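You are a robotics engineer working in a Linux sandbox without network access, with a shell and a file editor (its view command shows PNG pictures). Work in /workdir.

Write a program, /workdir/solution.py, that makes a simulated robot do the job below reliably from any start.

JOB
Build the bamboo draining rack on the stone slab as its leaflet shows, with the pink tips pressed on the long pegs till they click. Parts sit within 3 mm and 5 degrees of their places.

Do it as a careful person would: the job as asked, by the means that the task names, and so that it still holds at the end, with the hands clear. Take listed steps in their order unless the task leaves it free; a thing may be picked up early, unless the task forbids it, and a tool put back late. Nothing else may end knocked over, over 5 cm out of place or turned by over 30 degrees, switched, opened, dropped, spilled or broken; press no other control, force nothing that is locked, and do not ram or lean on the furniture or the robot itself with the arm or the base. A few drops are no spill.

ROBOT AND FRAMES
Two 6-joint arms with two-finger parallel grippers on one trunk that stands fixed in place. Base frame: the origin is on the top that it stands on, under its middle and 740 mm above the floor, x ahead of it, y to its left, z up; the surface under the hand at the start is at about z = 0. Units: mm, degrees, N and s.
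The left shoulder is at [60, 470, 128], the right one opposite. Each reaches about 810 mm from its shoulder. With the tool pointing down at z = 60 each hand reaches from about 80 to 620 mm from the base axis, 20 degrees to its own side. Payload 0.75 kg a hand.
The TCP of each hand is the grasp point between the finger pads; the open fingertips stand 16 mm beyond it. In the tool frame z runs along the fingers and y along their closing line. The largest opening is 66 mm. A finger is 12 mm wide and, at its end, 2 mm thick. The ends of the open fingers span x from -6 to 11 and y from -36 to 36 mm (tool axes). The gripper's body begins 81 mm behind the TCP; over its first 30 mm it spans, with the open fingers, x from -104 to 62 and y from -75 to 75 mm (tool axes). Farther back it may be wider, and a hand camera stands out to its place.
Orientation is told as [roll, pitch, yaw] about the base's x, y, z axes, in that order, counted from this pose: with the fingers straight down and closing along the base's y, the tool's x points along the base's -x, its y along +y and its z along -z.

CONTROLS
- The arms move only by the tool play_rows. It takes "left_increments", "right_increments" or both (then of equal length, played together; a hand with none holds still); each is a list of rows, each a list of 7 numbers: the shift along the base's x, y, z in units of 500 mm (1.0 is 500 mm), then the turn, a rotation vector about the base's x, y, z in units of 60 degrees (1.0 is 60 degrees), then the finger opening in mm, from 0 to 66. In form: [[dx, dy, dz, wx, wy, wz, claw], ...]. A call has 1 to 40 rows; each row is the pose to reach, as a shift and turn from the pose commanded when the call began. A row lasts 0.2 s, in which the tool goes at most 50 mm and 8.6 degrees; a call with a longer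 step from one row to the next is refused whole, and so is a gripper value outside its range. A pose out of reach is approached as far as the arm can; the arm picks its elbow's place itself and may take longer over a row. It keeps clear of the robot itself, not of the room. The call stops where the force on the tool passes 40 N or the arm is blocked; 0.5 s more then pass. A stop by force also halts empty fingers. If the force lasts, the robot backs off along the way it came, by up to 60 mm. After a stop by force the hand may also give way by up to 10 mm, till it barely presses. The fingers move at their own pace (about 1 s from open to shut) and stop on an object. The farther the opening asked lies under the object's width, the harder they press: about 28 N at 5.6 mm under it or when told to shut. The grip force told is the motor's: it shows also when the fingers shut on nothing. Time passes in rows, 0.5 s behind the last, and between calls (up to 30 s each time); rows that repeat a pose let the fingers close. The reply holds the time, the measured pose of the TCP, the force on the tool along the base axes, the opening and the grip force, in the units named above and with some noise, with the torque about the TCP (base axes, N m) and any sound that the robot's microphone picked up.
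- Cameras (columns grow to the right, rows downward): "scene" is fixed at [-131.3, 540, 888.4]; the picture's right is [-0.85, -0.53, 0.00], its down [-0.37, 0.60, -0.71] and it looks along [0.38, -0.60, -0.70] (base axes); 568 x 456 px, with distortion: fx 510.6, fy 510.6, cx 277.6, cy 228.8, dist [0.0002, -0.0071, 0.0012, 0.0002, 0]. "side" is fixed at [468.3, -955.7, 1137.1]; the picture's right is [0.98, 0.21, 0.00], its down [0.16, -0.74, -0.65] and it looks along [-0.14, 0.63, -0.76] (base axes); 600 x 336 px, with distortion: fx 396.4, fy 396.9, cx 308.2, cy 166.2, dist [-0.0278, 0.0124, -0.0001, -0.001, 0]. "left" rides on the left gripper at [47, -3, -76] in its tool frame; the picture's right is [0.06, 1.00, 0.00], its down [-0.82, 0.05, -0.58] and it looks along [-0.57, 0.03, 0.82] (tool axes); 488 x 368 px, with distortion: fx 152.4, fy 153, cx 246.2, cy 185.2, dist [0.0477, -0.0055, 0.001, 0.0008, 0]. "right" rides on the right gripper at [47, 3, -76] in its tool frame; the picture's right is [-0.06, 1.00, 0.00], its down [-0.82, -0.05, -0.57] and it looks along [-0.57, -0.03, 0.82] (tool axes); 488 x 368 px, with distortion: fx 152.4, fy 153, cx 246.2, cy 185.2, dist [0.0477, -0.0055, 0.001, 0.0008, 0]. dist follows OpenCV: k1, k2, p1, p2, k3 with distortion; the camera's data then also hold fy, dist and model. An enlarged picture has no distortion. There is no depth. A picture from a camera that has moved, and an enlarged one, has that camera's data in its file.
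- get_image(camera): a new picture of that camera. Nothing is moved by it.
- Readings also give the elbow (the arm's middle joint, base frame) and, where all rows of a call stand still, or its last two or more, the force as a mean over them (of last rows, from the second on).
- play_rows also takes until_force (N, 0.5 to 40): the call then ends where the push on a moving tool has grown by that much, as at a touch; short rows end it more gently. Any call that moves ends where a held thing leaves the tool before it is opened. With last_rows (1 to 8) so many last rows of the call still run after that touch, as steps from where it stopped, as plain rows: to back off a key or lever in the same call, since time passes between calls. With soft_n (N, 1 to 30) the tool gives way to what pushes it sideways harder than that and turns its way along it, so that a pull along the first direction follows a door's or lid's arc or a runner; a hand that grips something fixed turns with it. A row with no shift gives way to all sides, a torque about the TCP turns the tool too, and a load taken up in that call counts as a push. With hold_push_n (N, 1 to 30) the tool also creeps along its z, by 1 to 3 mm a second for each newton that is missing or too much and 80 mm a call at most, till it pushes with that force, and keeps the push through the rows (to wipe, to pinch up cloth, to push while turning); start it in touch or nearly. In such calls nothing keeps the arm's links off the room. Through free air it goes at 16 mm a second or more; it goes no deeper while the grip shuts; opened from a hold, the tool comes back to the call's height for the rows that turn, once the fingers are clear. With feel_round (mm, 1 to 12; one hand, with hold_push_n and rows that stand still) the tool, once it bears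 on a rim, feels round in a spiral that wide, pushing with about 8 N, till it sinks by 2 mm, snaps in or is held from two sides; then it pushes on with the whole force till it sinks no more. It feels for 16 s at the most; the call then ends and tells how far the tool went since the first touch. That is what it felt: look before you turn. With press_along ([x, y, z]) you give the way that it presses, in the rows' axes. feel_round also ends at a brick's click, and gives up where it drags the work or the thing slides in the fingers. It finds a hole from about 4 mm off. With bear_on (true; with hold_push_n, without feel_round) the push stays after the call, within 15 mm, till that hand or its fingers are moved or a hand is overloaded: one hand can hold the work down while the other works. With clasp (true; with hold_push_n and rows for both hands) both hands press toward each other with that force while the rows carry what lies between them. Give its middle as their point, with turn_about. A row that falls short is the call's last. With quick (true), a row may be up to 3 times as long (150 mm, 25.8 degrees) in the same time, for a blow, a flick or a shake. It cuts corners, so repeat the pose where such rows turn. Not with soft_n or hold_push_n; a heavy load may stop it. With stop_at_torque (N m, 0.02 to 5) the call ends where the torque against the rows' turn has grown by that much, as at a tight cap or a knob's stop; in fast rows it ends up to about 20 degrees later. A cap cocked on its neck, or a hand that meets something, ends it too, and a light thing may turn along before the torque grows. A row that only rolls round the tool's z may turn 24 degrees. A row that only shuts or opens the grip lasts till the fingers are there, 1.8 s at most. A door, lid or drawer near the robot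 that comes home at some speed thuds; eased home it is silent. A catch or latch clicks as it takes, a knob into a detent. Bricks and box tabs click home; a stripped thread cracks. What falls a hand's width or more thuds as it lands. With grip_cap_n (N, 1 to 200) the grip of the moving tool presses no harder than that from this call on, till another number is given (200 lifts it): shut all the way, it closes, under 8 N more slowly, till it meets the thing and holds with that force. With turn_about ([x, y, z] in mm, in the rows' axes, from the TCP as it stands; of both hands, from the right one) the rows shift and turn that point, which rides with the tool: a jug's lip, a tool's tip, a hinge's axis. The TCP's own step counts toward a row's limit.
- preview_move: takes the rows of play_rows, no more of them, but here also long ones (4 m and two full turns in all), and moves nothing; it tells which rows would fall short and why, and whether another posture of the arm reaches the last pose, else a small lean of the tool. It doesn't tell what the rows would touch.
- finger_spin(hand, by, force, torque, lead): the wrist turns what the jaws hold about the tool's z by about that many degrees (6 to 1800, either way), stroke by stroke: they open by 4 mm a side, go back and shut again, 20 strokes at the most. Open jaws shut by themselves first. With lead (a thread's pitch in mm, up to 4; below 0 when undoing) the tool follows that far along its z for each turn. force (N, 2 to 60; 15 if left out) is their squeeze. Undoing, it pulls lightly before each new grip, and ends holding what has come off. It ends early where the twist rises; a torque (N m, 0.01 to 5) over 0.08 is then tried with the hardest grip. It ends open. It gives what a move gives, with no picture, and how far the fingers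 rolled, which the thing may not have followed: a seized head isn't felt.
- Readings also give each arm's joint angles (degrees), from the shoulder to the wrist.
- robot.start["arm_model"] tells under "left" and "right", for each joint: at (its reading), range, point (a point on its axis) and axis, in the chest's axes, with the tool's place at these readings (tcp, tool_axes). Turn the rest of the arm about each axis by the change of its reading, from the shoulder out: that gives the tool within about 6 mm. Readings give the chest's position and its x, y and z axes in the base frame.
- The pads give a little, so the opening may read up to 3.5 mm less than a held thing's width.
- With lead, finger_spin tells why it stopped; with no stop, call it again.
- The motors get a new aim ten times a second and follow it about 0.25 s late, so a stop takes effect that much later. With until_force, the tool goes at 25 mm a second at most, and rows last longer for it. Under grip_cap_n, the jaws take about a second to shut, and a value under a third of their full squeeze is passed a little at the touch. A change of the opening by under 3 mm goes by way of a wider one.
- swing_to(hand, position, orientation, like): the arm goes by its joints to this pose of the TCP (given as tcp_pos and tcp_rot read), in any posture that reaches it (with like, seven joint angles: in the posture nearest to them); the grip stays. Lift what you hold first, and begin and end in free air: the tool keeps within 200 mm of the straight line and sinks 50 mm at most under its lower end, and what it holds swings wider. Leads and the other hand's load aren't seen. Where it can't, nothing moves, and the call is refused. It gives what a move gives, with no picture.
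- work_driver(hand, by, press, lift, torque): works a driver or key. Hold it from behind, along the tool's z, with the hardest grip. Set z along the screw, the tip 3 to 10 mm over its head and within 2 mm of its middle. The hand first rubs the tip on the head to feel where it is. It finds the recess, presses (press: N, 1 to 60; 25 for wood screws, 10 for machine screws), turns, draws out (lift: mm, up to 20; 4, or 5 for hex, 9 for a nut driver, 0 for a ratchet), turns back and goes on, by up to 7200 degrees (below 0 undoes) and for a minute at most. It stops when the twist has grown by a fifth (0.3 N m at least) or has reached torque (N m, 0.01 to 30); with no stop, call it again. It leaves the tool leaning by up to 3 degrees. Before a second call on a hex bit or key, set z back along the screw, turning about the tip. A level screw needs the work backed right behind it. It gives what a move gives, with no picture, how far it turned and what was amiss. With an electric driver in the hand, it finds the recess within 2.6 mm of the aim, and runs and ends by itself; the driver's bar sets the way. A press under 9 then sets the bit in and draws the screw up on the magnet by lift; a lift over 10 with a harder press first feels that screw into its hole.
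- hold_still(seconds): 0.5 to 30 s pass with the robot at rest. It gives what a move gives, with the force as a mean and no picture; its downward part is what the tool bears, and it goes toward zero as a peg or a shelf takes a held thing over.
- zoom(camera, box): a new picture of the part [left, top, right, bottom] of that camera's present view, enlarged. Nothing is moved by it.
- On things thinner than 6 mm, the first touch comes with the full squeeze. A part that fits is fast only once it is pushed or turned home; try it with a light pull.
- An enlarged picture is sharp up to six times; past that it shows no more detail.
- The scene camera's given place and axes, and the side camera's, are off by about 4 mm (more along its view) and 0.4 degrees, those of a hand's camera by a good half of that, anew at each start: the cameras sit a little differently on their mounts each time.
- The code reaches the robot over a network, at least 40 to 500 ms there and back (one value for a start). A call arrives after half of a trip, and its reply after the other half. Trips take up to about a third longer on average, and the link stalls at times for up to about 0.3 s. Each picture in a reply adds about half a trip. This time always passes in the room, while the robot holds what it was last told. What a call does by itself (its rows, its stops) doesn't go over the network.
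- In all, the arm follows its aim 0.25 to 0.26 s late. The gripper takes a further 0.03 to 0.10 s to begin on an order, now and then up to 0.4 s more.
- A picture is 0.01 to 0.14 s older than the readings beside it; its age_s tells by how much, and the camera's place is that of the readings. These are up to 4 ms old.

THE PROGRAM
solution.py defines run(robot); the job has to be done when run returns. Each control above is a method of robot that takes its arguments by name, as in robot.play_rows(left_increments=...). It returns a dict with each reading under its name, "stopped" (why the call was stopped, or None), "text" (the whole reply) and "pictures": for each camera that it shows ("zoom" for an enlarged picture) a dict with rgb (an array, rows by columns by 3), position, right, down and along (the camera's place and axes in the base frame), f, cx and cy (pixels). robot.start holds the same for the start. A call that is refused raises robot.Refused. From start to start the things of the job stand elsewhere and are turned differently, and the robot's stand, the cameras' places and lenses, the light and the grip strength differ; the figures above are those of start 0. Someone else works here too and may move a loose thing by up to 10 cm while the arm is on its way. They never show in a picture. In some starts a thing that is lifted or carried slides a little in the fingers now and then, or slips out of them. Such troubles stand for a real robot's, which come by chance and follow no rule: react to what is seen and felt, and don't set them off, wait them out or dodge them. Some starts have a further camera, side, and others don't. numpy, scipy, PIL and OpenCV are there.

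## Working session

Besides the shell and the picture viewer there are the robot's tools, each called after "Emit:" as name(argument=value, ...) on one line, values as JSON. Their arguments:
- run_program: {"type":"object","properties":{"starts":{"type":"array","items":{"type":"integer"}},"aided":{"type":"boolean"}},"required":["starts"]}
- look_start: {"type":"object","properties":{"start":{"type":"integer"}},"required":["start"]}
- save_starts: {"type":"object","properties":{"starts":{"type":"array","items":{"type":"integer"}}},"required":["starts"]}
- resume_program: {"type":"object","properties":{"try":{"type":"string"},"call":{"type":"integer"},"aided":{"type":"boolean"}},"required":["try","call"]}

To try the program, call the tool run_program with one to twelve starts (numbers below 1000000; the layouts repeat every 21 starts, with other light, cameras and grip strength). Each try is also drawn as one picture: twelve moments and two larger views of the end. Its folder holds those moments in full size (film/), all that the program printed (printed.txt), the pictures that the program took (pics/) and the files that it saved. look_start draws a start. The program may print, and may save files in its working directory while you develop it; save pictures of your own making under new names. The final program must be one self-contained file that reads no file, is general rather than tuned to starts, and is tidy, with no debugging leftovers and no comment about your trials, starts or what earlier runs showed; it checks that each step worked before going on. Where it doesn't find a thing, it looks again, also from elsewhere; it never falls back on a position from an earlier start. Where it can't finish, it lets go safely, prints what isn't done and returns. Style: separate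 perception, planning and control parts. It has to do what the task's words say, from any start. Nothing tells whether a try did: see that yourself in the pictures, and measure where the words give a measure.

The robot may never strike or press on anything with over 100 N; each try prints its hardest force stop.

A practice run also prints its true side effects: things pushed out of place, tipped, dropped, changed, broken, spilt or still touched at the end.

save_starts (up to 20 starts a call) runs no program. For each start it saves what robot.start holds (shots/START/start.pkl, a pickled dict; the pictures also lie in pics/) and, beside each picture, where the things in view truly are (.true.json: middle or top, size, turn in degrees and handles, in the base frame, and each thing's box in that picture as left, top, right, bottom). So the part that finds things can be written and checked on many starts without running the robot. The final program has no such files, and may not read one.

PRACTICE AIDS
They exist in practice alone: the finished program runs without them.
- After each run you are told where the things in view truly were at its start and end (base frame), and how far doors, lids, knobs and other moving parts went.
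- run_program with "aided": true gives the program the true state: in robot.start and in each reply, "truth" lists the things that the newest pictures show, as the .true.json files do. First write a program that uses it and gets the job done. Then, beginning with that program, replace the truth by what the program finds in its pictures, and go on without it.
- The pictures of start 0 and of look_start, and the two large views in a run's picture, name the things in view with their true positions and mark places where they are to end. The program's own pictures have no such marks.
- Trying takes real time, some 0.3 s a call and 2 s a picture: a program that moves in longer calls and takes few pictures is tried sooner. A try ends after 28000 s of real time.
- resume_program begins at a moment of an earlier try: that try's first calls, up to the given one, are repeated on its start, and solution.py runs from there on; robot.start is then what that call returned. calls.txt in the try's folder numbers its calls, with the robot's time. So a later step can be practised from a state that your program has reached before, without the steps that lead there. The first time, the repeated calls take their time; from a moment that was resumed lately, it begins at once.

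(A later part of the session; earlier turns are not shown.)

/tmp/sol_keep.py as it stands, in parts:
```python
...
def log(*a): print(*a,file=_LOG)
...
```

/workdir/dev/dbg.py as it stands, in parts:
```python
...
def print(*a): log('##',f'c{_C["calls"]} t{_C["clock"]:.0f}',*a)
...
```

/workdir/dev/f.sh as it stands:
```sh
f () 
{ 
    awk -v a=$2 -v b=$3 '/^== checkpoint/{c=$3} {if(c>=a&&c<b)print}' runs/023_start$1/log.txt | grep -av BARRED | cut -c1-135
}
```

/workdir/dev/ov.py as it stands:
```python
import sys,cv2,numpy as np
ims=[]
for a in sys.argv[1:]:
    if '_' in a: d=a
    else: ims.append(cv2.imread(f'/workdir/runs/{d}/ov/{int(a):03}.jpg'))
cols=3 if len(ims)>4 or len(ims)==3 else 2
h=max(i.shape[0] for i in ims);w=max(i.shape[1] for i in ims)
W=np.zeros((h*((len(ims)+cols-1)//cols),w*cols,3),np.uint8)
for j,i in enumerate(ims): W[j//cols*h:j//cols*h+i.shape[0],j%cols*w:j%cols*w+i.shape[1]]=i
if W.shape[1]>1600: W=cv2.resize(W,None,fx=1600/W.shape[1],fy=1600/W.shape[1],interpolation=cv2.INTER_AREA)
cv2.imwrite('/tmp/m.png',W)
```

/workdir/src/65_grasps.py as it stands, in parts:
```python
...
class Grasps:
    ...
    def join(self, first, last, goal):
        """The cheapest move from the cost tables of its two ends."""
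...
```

View /tmp/m.png

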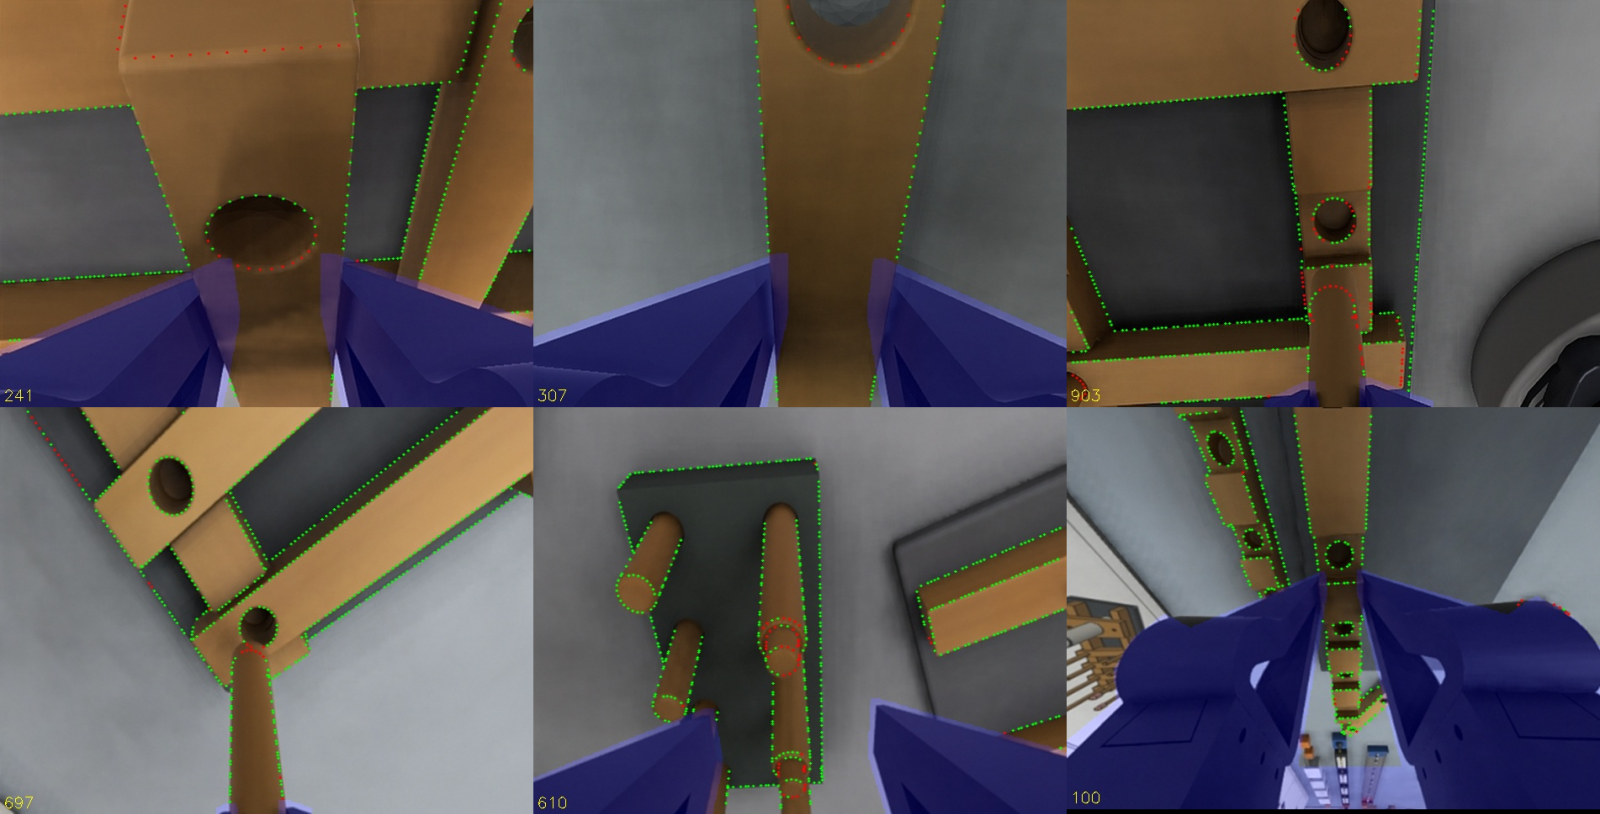

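```bash
cd /workdir && grep -a -c "get to its aim" runs/023_start*/log.txt | tr '\n' ' '; for s in 0 1 11 14 15 16; do grep -a -B7 -m1 "get to its aim" runs/023_start$s/log.txt | grep -av look | cut -c1-120; done; grep -ah RESULT runs/023_start*/log.txt | awk '{print $2}' | sort | uniq -c; grep -ah "setback" runs/023_start*/log.txt | cut -d: -f2 | sort | uniq -c
```

```text
runs/023_start0/log.txt:0 runs/023_start1/log.txt:1 runs/023_start10/log.txt:0 runs/023_start11/log.txt:2 runs/023_start14/log.txt:2 runs/023_start15/log.txt:1 runs/023_start16/log.txt:0 runs/023_start3/log.txt:0 runs/023_start4/log.txt:0 runs/023_start9/log.txt:1  INSERT [-135.  -50.   20.] stretch 0.92 w10.4 F[1. 0. 2.] err[ 1.65 -0.85 47.14 -0.08 -0.69 -0.39]
   glide w10.4 F[-0.  1.  1.] err[-0.37 -0.95 27.18 -0.14  0.07 -0.09]
   glide w10.4 F[-1. -3. -1.] err[-1.17 -0.71 25.03  0.07  0.23  0.01]
   glide w10.4 F[-1. -3. -1.] err[-2.94  0.75 24.56  0.07  0.53  0.01]
## c702 t1019 setback: the right arm doesn't get to its aim
== checkpoint 823 tip
PICK c825 t1254 right tip at [  78. -355.   -0.] cost 7.3 tilt 32 yaw 75 spin 105
   glide w37.1 F[-0.  1.  0.] off[ 0.77  1.73 29.72]
   glide w37.1 F[-0.  2. -1.] off[ 1.43 -0.59 45.68]
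   glide w37.1 F[0. 1. 1.] off[ 4.79  0.78 65.4 ]
## c832 t1265 setback: the right arm doesn't get to its aim
 INSERT [-135.   50.   20.] stretch 0.95 w10.5 F[-2. -4. -2.] err[ 0.15 -1.38 44.87  0.45  0.18 -0.12]
   glide w10.5 F[ 2.  2. -0.] err[ 0.67 -1.7  22.47 -0.57  0.46 -0.  ]
   glide w10.5 F[2. 7. 1.] err[-0.69  0.6  22.54 -0.13  0.19 -0.04]
   glide w10.5 F[-2. -4. -2.] err[-3.22 -2.01 21.89 -0.45  0.62  0.03]
## c717 t911 setback: the right arm doesn't get to its aim
 INSERT [-135.   50.   20.] stretch 0.93 w10.8 F[4. 6. 2.] err[-0.45  0.97 34.22 -0.02  0.72 -0.18]
   glide w10.8 F[ 0.  1. -1.] err[-1.26 -0.5  22.78 -0.14  0.49  0.03]
   glide w10.8 F[1. 3. 0.] err[-1.94  0.28 23.31  0.08  0.46 -0.01]
   glide w10.8 F[-1. -2. -2.] err[-2.3  -1.15 22.95 -0.23  0.49  0.03]
## c603 t618 setback: the right arm doesn't get to its aim
     35 bar
      8 cup
     32 long
      1 plate
     18 rail
     36 short
     31 tip
      7  no arm can bring a bar to its place
     13  no arm can bring a plate to its place
      2  the bar can't be made out in the hand
      2  the bar isn't where it was
     16  the holder isn't where it was
      3  the left arm fell short of its aim
      1  the left arm fell short on its way
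      1  the left arm was stopped
      8  the long peg can't be made out in the hand
      3  the long peg doesn't go in
      1  the plate isn't where it was
      1  the rail isn't where it was
      7  the right arm doesn't get to its aim
     13  the right arm fell short of its aim
     17  the short peg can't be made out in the hand
      1  the short peg doesn't go in
      1  the slab can't be found
     12  the slab isn't where it was
```

```bash
cd /workdir && for s in 0 1 3 4 9 10 11 14 15 16; do echo -n "$s: "; awk '/SURVEYED/{on=1} on&&/ look /{for(i=6;i<=NF;i++) if($i~/[a-zA-Z][01]$/) printf "%s@%s%s ",$i,$2,($4=="f152"?"":"z")}' runs/023_start$s/log.txt | cut -c1-330; echo; done; grep -a -h -A12 "^SEEK" runs/023_start{0,1,3,4,9}/log.txt | grep -a "SEEK\|FOUND" | grep -av holder | cut -c1-200
```

```text
0: ba0@121 ba0@122z ba0@126 ba0@384 ho1@713z ho0@785z L0@796z ho0@812 L0@847z 

1: ra0@78 ra0@79z sl1@83 ra0@83 ho1@666z ho1@690z ho1@773z ho0@799 ho0@800z L1@832z L0@834z ti0@834z ho1@875z ho1@925z 

3: ba0@159 ba1@160z ba0@166 ba0@533 ba1@549 ba0@750 ba0@751z ba0@752 ba0@753z ba0@754 ba0@755z ba1@761 ba0@762z ba1@763 ba0@764z ba0@766z ba1@776 ba0@777z ba1@778 ba1@779z ba1@780 ba1@781z ba1@787 ba0@788z ba1@789 ba0@790z ba0@791 ba0@792z ba0@798 ba0@799z ba0@801z ba0@811 ba0@812z ba0@813 ba0@814z L1@814z ba0@815 ba0@816z L1@816z 

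4: pl0@235 pl0@236z pl0@240 L1@614 L1@614 L0@614 L1@624 L1@624 L0@624 L1@634 L0@634 L0@634 L1@644 L1@644 L0@644 L1@654 L1@654 L0@654 L1@664 L0@664 L0@664 L1@674 L1@674 L0@674 L1@684 L0@684 L0@684 L1@694 L0@694 L0@694 L1@704 L1@704 L0@704 L1@714 L0@714 L0@714 L1@724 L1@724 L0@724 L1@734 L0@734 L0@734 L1@744 L0@744 L0@744 L1@754 L0@7

9: pl0@565 L0@768 L1@782z L1@799z L1@835z S1@901z S1@909z S1@911z S1@913z S1@919z 

10: sl0@89 sl1@95 sl0@95 sl0@95 

11: ra1@137 ba0@268 ba0@528 ba1@572 ba1@676 ho1@677z S1@994z 

14: ti0@102 L1@174 ti0@197 cu1@296 ba0@606 L1@703z sl1@725z ba1@772z ho1@789z cu0@838 L1@844 L1@858z L0@892 S1@1007z S1@1009z S1@1016 S1@1018 S1@1037z S1@1041z S1@1051z S1@1057z S1@1059z S1@1061z S1@1078 S1@1090z S1@1100 S0@1111 S1@1112z S1@1114z S1@1116z S1@1124 S1@1132 S1@1133z S1@1134 S1@1135z S1@1136 S1@1142 S1@1144 S1@1146 

15: 
16: ba0@389 ba0@404 ba1@617 ho1@706z L0@792z ho0@935 

SEEK bar [ 148.67 -175.79    0.  ] [([191.0, 161.0, 10.0], -7.0, 0), ([286.0, 211.0, 10.0], -172.0, 0), ([55.0, -143.0, 10.0], 159.0, 0), ([346.0, 143.0, 10.0], 8.0, 0)]
 FOUND [  56.43 -142.88   -0.  ]
SEEK rail [ 470.97 -133.72   -0.  ] [([429.0, -116.0, 19.0], -94.0, 0), ([467.0, -179.0, 19.0], -90.0, 0)]
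 FOUND [ 461.13 -178.53   -0.  ]
SEEK bar [330.99  42.75  -0.  ] [([231.0, 112.0, 10.0], -177.0, 0), ([274.0, 168.0, 10.0], -3.0, 0), ([335.0, -15.0, 10.0], -1.0, 0), ([271.0, -153.0, 34.0], -165.0, 0)]
 FOUND [335.2  -17.49  -0.  ]
SEEK plate [465.08 149.54  -0.  ] [([414.0, 121.0, 7.0], 1.0, 0)]
 FOUND [414.63 119.17  -0.  ]
 FOUND [ 256.83 -374.91    0.  ]
 FOUND [ 256.95 -374.77   -0.  ]
 FOUND [ 256.92 -374.74    0.  ]
 FOUND [ 257.09 -374.57    0.  ]
 FOUND [ 256.93 -374.64    0.  ]
 FOUND [ 256.97 -374.61    0.  ]
 FOUND [ 256.91 -374.7     0.  ]
 FOUND [ 256.98 -374.7     0.  ]
 FOUND [ 256.92 -374.71    0.  ]
 FOUND [ 256.98 -374.62    0.  ]
 FOUND [ 256.91 -374.72    0.  ]
 FOUND [ 257.   -374.68    0.  ]
 FOUND [ 256.8  -374.82    0.  ]
 FOUND [ 256.97 -374.63    0.  ]
 FOUND [ 256.9 -374.7    0. ]
 FOUND [ 256.94 -374.64    0.  ]
SEEK plate [384.38 117.99   0.  ] [([459.0, 151.0, 7.0], -1.0, 0)]
 FOUND [457.32 152.62   0.  ]
```

```bash
cd /workdir && . dev/f.sh; f 3 735 768 | cut -c1-120; python3 dev/ov.py 023_start3 750 751 779 814
```

```text
== checkpoint 745 long peg
 INSERT [-90. -50.  20.] stretch 0.74 w10.2 F[ 1.  2. -0.] err[-2.19 -0.18 39.52 -0.5  -0.02  0.62]
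    look 750 r f152 0.3s ra8 ra9 pl5 ba9 ba9 ba9 ba0 L4 ti9
    look 751 r f465 0.3s ra9 ra9 ba9 ba9 ba9 ba0 L2
    look 752 r f152 0.2s ra8 ra9 pl5 ba9 ba9 ba9 ba0 L4 ti9
    look 753 r f465 0.3s ra9 ra9 ba8 ba9 ba9 ba0 L2
    look 754 r f152 0.2s ra7 ra9 pl5 ba9 ba9 ba9 ba0 L4 ti9
    look 755 r f465 0.2s ra8 ra9 ba8 ba9 ba9 ba0 L2
## c755 t1103 setback: the long peg can't be made out in the hand
  recover w10.2 F[ 1.  2. -0.] err[-1.44  0.87 37.23  0.02  1.08  0.49]
== checkpoint 756 long peg
 INSERT [-90. -50.  20.] stretch 0.74 w10.2 F[ 0. -0. -1.] err[-1.04  0.07 38.72  0.4   0.04 -0.56]
    look 761 r f152 0.2s sl9 ra8 ra7 pl9 ba9 ba9 ba9 ba1 L3
    look 762 r f462 0.2s sl9 ra7 ra7 pl9 ba9 ba9 ba7 ba0 L2
    look 763 r f152 0.2s sl9 ra8 ra7 pl9 ba9 ba9 ba9 ba1 L6
    look 764 r f462 0.3s sl9 ra7 ra7 pl9 ba9 ba9 ba7 ba0 L5
   glide w10.2 F[1. 2. 1.] err[ 0.93 -2.2  29.31 -0.42 -0.02 -0.02]
    look 766 r f462 0.2s sl8 ra7 ra7 pl9 ba8 ba9 ba9 ba0 L3
   glide w10.2 F[1. 2. 0.] err[ 1.68 -0.6  25.29 -0.03 -0.02 -0.04]
   glide w10.2 F[ 0. -1. -1.] err[ 1.19  0.8  25.72  0.37 -0.02 -0.17]
   lower 20.0 w10.2 F[1. 2. 2.] err[ 1.42 -2.11 20.6  -0.33 -0.02  0.18]
   lower 0 w10.4 F[-3. -3. 20.] err[ 2.91 -5.63 15.11 -2.02 -0.03  0.28]
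   feel w10.3 F[-3. -1. 16.] err[ 5.59 -3.87 12.26 -1.62 -0.42  0.15]
  inserted False w10.3 F[-3. -1. 16.] err[ 5.59 -3.87 12.26 -1.62 -0.42  0.15]
## c771 t1142 setback: the long peg doesn't go in
  recover w10.3 F[-3. -1. 16.] err[ 5.59 -3.87 12.26 -1.62 -0.42  0.15]
```

View /tmp/m.png

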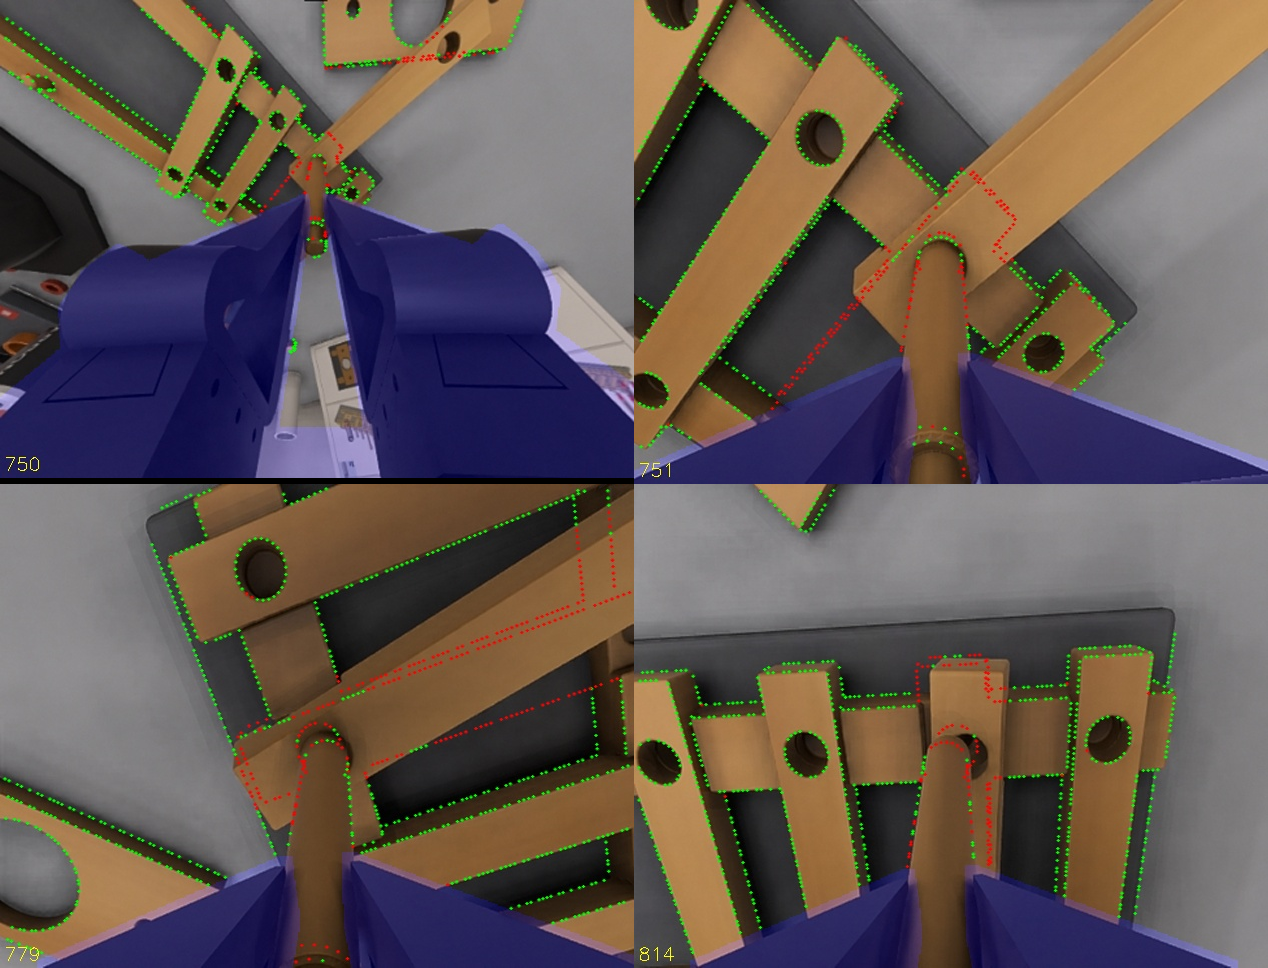

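```bash
cd /workdir && . dev/f.sh; f 3 690 745 | cut -c1-120 | tail -42; grep -a "lower\|feel\|inserted" runs/023_start{0,1,4,9,11,14,15,16}/log.txt | grep -a -c feel
```

```text
== checkpoint 722 long peg
 INSERT [-90. -50.  20.] stretch 0.75 w10.2 F[1. 4. 2.] err[-3.06  2.57 39.83 -0.04  0.22  0.65]
    look 726 r f152 0.2s sl9 ra9 ra9 pl9 ba9 ba9 ba9 ba9 L4 ti8
    look 727 r f465 0.4s sl9 ra9 ra9 pl9 ba9 ba9 ba9 ba9 L2
    look 728 r f152 0.2s sl9 ra9 ra9 pl8 ba9 ba9 ba9 ba9 L5 ti9
    look 729 r f465 0.3s sl9 ra9 ra9 pl9 ba9 ba9 ba9 ba9 L2
    look 730 r f152 0.2s sl9 ra9 ra9 pl7 ba9 ba9 ba9 ba9 L5 ti9
    look 731 r f465 0.2s sl9 ra9 ra9 pl9 ba9 ba9 ba9 ba9 L3
## c731 t1060 setback: the long peg can't be made out in the hand
  recover w10.2 F[1. 4. 2.] err[-4.93  1.31 45.31 -0.41 -0.58  0.66]
== checkpoint 732 long peg
 INSERT [-90. -50.  20.] stretch 0.75 w10.2 F[-1. -1. -0.] err[-0.98 -0.63 43.76 -0.4  -0.1  -0.28]
    look 737 r f152 0.2s sl9 ra9 ra9 pl9 ba9 ba9 ba9 ba9 L5
    look 738 r f462 0.2s sl9 ra8 ra9 pl9 ba9 ba9 ba9 ba9 L4
   glide w10.2 F[1. 1. 4.] err[ 0.27 -1.95 29.38 -0.3  -0.16 -0.08]
    look 740 r f462 0.1s sl9 ra9 ra9 pl9 ba9 ba9 ba9 ba6 L3
   glide w10.2 F[-0.  0. -0.] err[-0.32  0.17 25.8   0.09 -0.04  0.  ]
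   lower 20.0 w10.2 F[-0.  2. -0.] err[-0.39 -0.8  20.42 -0.01  0.07 -0.19]
   lower 0 w10.3 F[-1. -1. 12.] err[-0.02 -2.84  7.4  -0.61 -0.03 -0.07]
   feel w10.2 F[-1. -1.  9.] err[ 2.2  -2.16  6.84 -0.71 -0.33 -0.07]
  inserted False w10.2 F[-1. -1.  9.] err[ 2.2  -2.16  6.84 -0.71 -0.33 -0.07]
## c744 t1093 setback: the long peg doesn't go in
  recover w10.2 F[-1. -1.  9.] err[ 2.2  -2.16  6.84 -0.71 -0.33 -0.07]
26
```

```bash
cd /workdir && python3 - <<'E'
import re,glob,numpy as np,collections
np.set_printoptions(precision=2,suppress=True,linewidth=170)
R=collections.defaultdict(list); I=collections.defaultdict(list); F=collections.Counter()
for f in glob.glob('runs/023_start*/log.txt'):
    kind=None
    for l in open(f,errors='ignore'):
        m=re.match(r'== checkpoint \d+ (.*)',l)
        if m: kind=m.group(1)
        m=re.match(r'  RESULT ([a-z ]+) \[([^\]]*)\]',l)
        if m: R[m.group(1)].append(np.array(m.group(2).split(),float))
        m=re.match(r'  inserted True w[\d.]+ F\[([^\]]*)\] err\[([^\]]*)\]',l)
        if m: I[kind].append(np.r_[np.array(m.group(2).split(),float),np.array(m.group(1).split(),float)[2]])
        if l.startswith('   feel'): F[kind]+=1
for k in R: print(k,len(R[k]),'feel',F[k],'\n  result mean',np.mean(R[k],0),'max',np.abs(R[k]).max(0),'\n  inserted mean',np.mean(I[k],0),'max',np.abs(I[k]).max(0))
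E
```

```text
rail 18 feel 3 
  result mean [ 0.09 -0.26  0.04 -0.01 -0.1   0.02] max [0.89 0.72 0.88 1.12 0.9  0.14] 
  inserted mean [ 0.02 -0.28 -0.2  -0.03  0.02 -0.04  2.67] max [0.78 0.83 0.79 0.18 0.18 0.15 6.  ]
bar 35 feel 3 
  result mean [ 0.13 -0.09  0.09 -0.04 -0.01 -0.01] max [0.73 0.74 0.75 0.89 0.55 0.27] 
  inserted mean [ 0.03  0.09 -0.09  0.02 -0.   -0.01  2.17] max [1.28 1.22 0.93 0.22 0.24 0.38 6.  ]
long peg 32 feel 6 
  result mean [-0.24  0.14 -0.25 -0.06  0.17  0.02] max [2.66 1.47 2.56 0.6  0.89 0.27] 
  inserted mean [-0.4   0.18 -0.14  0.01  0.04  0.02  1.72] max [2.53 0.93 1.58 0.22 0.36 0.27 5.  ]
tip 31 feel 18 
  result mean [ 0.14 -0.15  0.18  0.   -0.03 -0.02] max [0.92 0.8  1.66 0.47 0.75 0.29] 
  inserted mean [ 0.   -0.1  -0.3  -0.02 -0.03 -0.01  7.06] max [ 1.85  1.33  1.71  0.46  0.39  0.2  12.  ]
short peg 36 feel 2 
  result mean [ 0.11  0.08 -0.27  0.02  0.02  0.04] max [1.19 1.33 1.57 1.32 0.68 0.42] 
  inserted mean [-0.07  0.22 -0.19 -0.   -0.    0.06  1.91] max [1.68 1.24 1.31 0.24 0.31 0.4  6.  ]
cup 8 feel 0 
  result mean [-0.72 -0.02 -0.34  0.07 -0.1  -0.05] max [2.17 1.21 0.81 0.12 0.27 0.23] 
  inserted mean [-0.71 -0.09 -0.03 -0.03  0.04 -0.05  2.56] max [1.58 1.43 0.34 0.27 0.23 0.23 4.  ]
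plate 1 feel 0 
  result mean [ 0.09  0.17 -0.26  0.05  0.04  0.09] max [0.09 0.17 0.26 0.05 0.04 0.09] 
  inserted mean [-0.37 -0.15 -0.35 -0.05  0.06  0.    0.  ] max [0.37 0.15 0.35 0.05 0.06 0.   0.  ]
```

```bash
cd /workdir && python3 - <<'E'
import re,glob
for f in sorted(glob.glob('runs/023_start*/log.txt'))[:7]:
    kind=None; out=[]
    for l in open(f,errors='ignore'):
        m=re.match(r'== checkpoint \d+ (.*)',l)
        if m:
            if out: print(' | '.join(out))
            kind=m.group(1); out=[]
        if kind!='tip': continue
        m=re.match(r'   (lower|feel|press).* F\[([^\]]*)\] err\[([^\]]*)\]',l)
        if m:
            e=[float(x) for x in m.group(3).split()]; out.append(f'{m.group(1)[0]} {(e[0]**2+e[1]**2)**.5:.1f} z{e[2]:.1f} F{m.group(2).split()[2]}')
        if 'snap' in l: out.append('SNAP')
E
```

```text
l 1.1 z5.9 F2. | l 2.1 z4.8 F7. | SNAP | p 1.1 z-0.4 F7.
l 1.2 z6.4 F3. | l 0.3 z3.8 F6. | p 0.8 z1.6 F6. | SNAP | p 0.6 z-0.7 F10.
l 1.3 z6.8 F2. | f 2.2 z4.2 F2. | l 1.1 z3.3 F6. | p 1.1 z1.9 F6. | SNAP | p 0.9 z-1.1 F9.
l 0.7 z6.9 F3. | f 3.1 z4.5 F2. | l 1.4 z4.1 F5. | p 1.9 z2.0 F6. | SNAP | p 1.9 z-0.5 F8.
l 2.5 z6.9 F3. | f 2.9 z4.7 F2. | l 0.5 z4.3 F5. | p 0.4 z1.1 F6. | SNAP | p 2.0 z-0.7 F8.
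l 0.9 z7.7 F2. | f 3.4 z4.4 F1. | l 1.0 z3.8 F3. | p 0.8 z2.3 F6. | SNAP | p 1.1 z-0.6 F7.
l 0.5 z7.2 F1. | f 3.0 z4.8 F3. | l 0.7 z4.2 F4. | SNAP | p 0.4 z0.6 F5.
l 1.1 z6.4 F0. | l 1.7 z3.7 F6. | p 1.3 z2.2 F5. | SNAP | p 0.5 z-1.4 F8.
l 0.6 z7.2 F1. | f 1.6 z4.2 F2. | l 0.6 z4.1 F5. | SNAP | p 1.0 z1.1 F7.
l 1.5 z5.8 F-1. | l 1.8 z4.5 F5. | SNAP | p 0.9 z-0.4 F4.
l 2.1 z7.0 F3. | f 1.5 z4.0 F3. | l 3.2 z3.7 F6. | p 0.1 z0.8 F6. | SNAP | p 0.8 z-0.7 F9.
l 0.5 z6.2 F0. | l 1.4 z4.3 F6. | SNAP | p 1.3 z-1.0 F6.
l 2.1 z6.0 F-1. | l 1.5 z3.6 F8. | p 1.0 z2.0 F5. | SNAP | p 0.2 z-0.6 F7.
l 1.8 z7.1 F2. | f 2.1 z4.2 F1. | l 0.9 z3.6 F4. | p 1.1 z2.2 F5. | SNAP | p 1.2 z-0.7 F7.
l 1.0 z6.7 F1. | l 2.1 z4.2 F5. | SNAP | p 0.6 z-0.2 F6.
l 2.0 z8.0 F3. | f 3.3 z4.3 F4. | l 2.1 z3.9 F7. | p 0.4 z2.2 F5. | SNAP | p 0.9 z-0.1 F9.
l 1.6 z6.7 F2. | l 0.4 z4.7 F5. | p 1.3 z1.5 F7. | SNAP | p 0.7 z-0.5 F8.
l 0.1 z7.8 F2. | f 3.8 z5.3 F3. | l 2.2 z5.0 F6. | SNAP | p 1.0 z0.8 F7.
l 1.4 z7.1 F3. | f 2.2 z4.3 F2. | l 1.4 z3.3 F8. | SNAP | p 0.6 z-0.2 F5.
l 0.6 z6.0 F0. | l 1.5 z3.2 F6. | p 1.9 z2.2 F7. | SNAP | p 1.7 z-1.7 F7.
l 1.1 z6.0 F4. | l 1.9 z4.6 F8. | SNAP | p 0.3 z1.1 F7.
l 0.5 z6.9 F1. | f 1.8 z4.7 F0. | l 2.3 z4.2 F6. | p 1.3 z2.1 F7. | SNAP | p 0.3 z-0.2 F10.
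l 1.5 z7.4 F1. | f 2.2 z4.1 F2. | l 1.0 z3.4 F5. | SNAP | p 0.9 z0.0 F6.
l 0.6 z7.4 F1. | f 3.2 z4.6 F3. | l 2.6 z4.3 F5. | SNAP | p 1.2 z0.8 F6.
```

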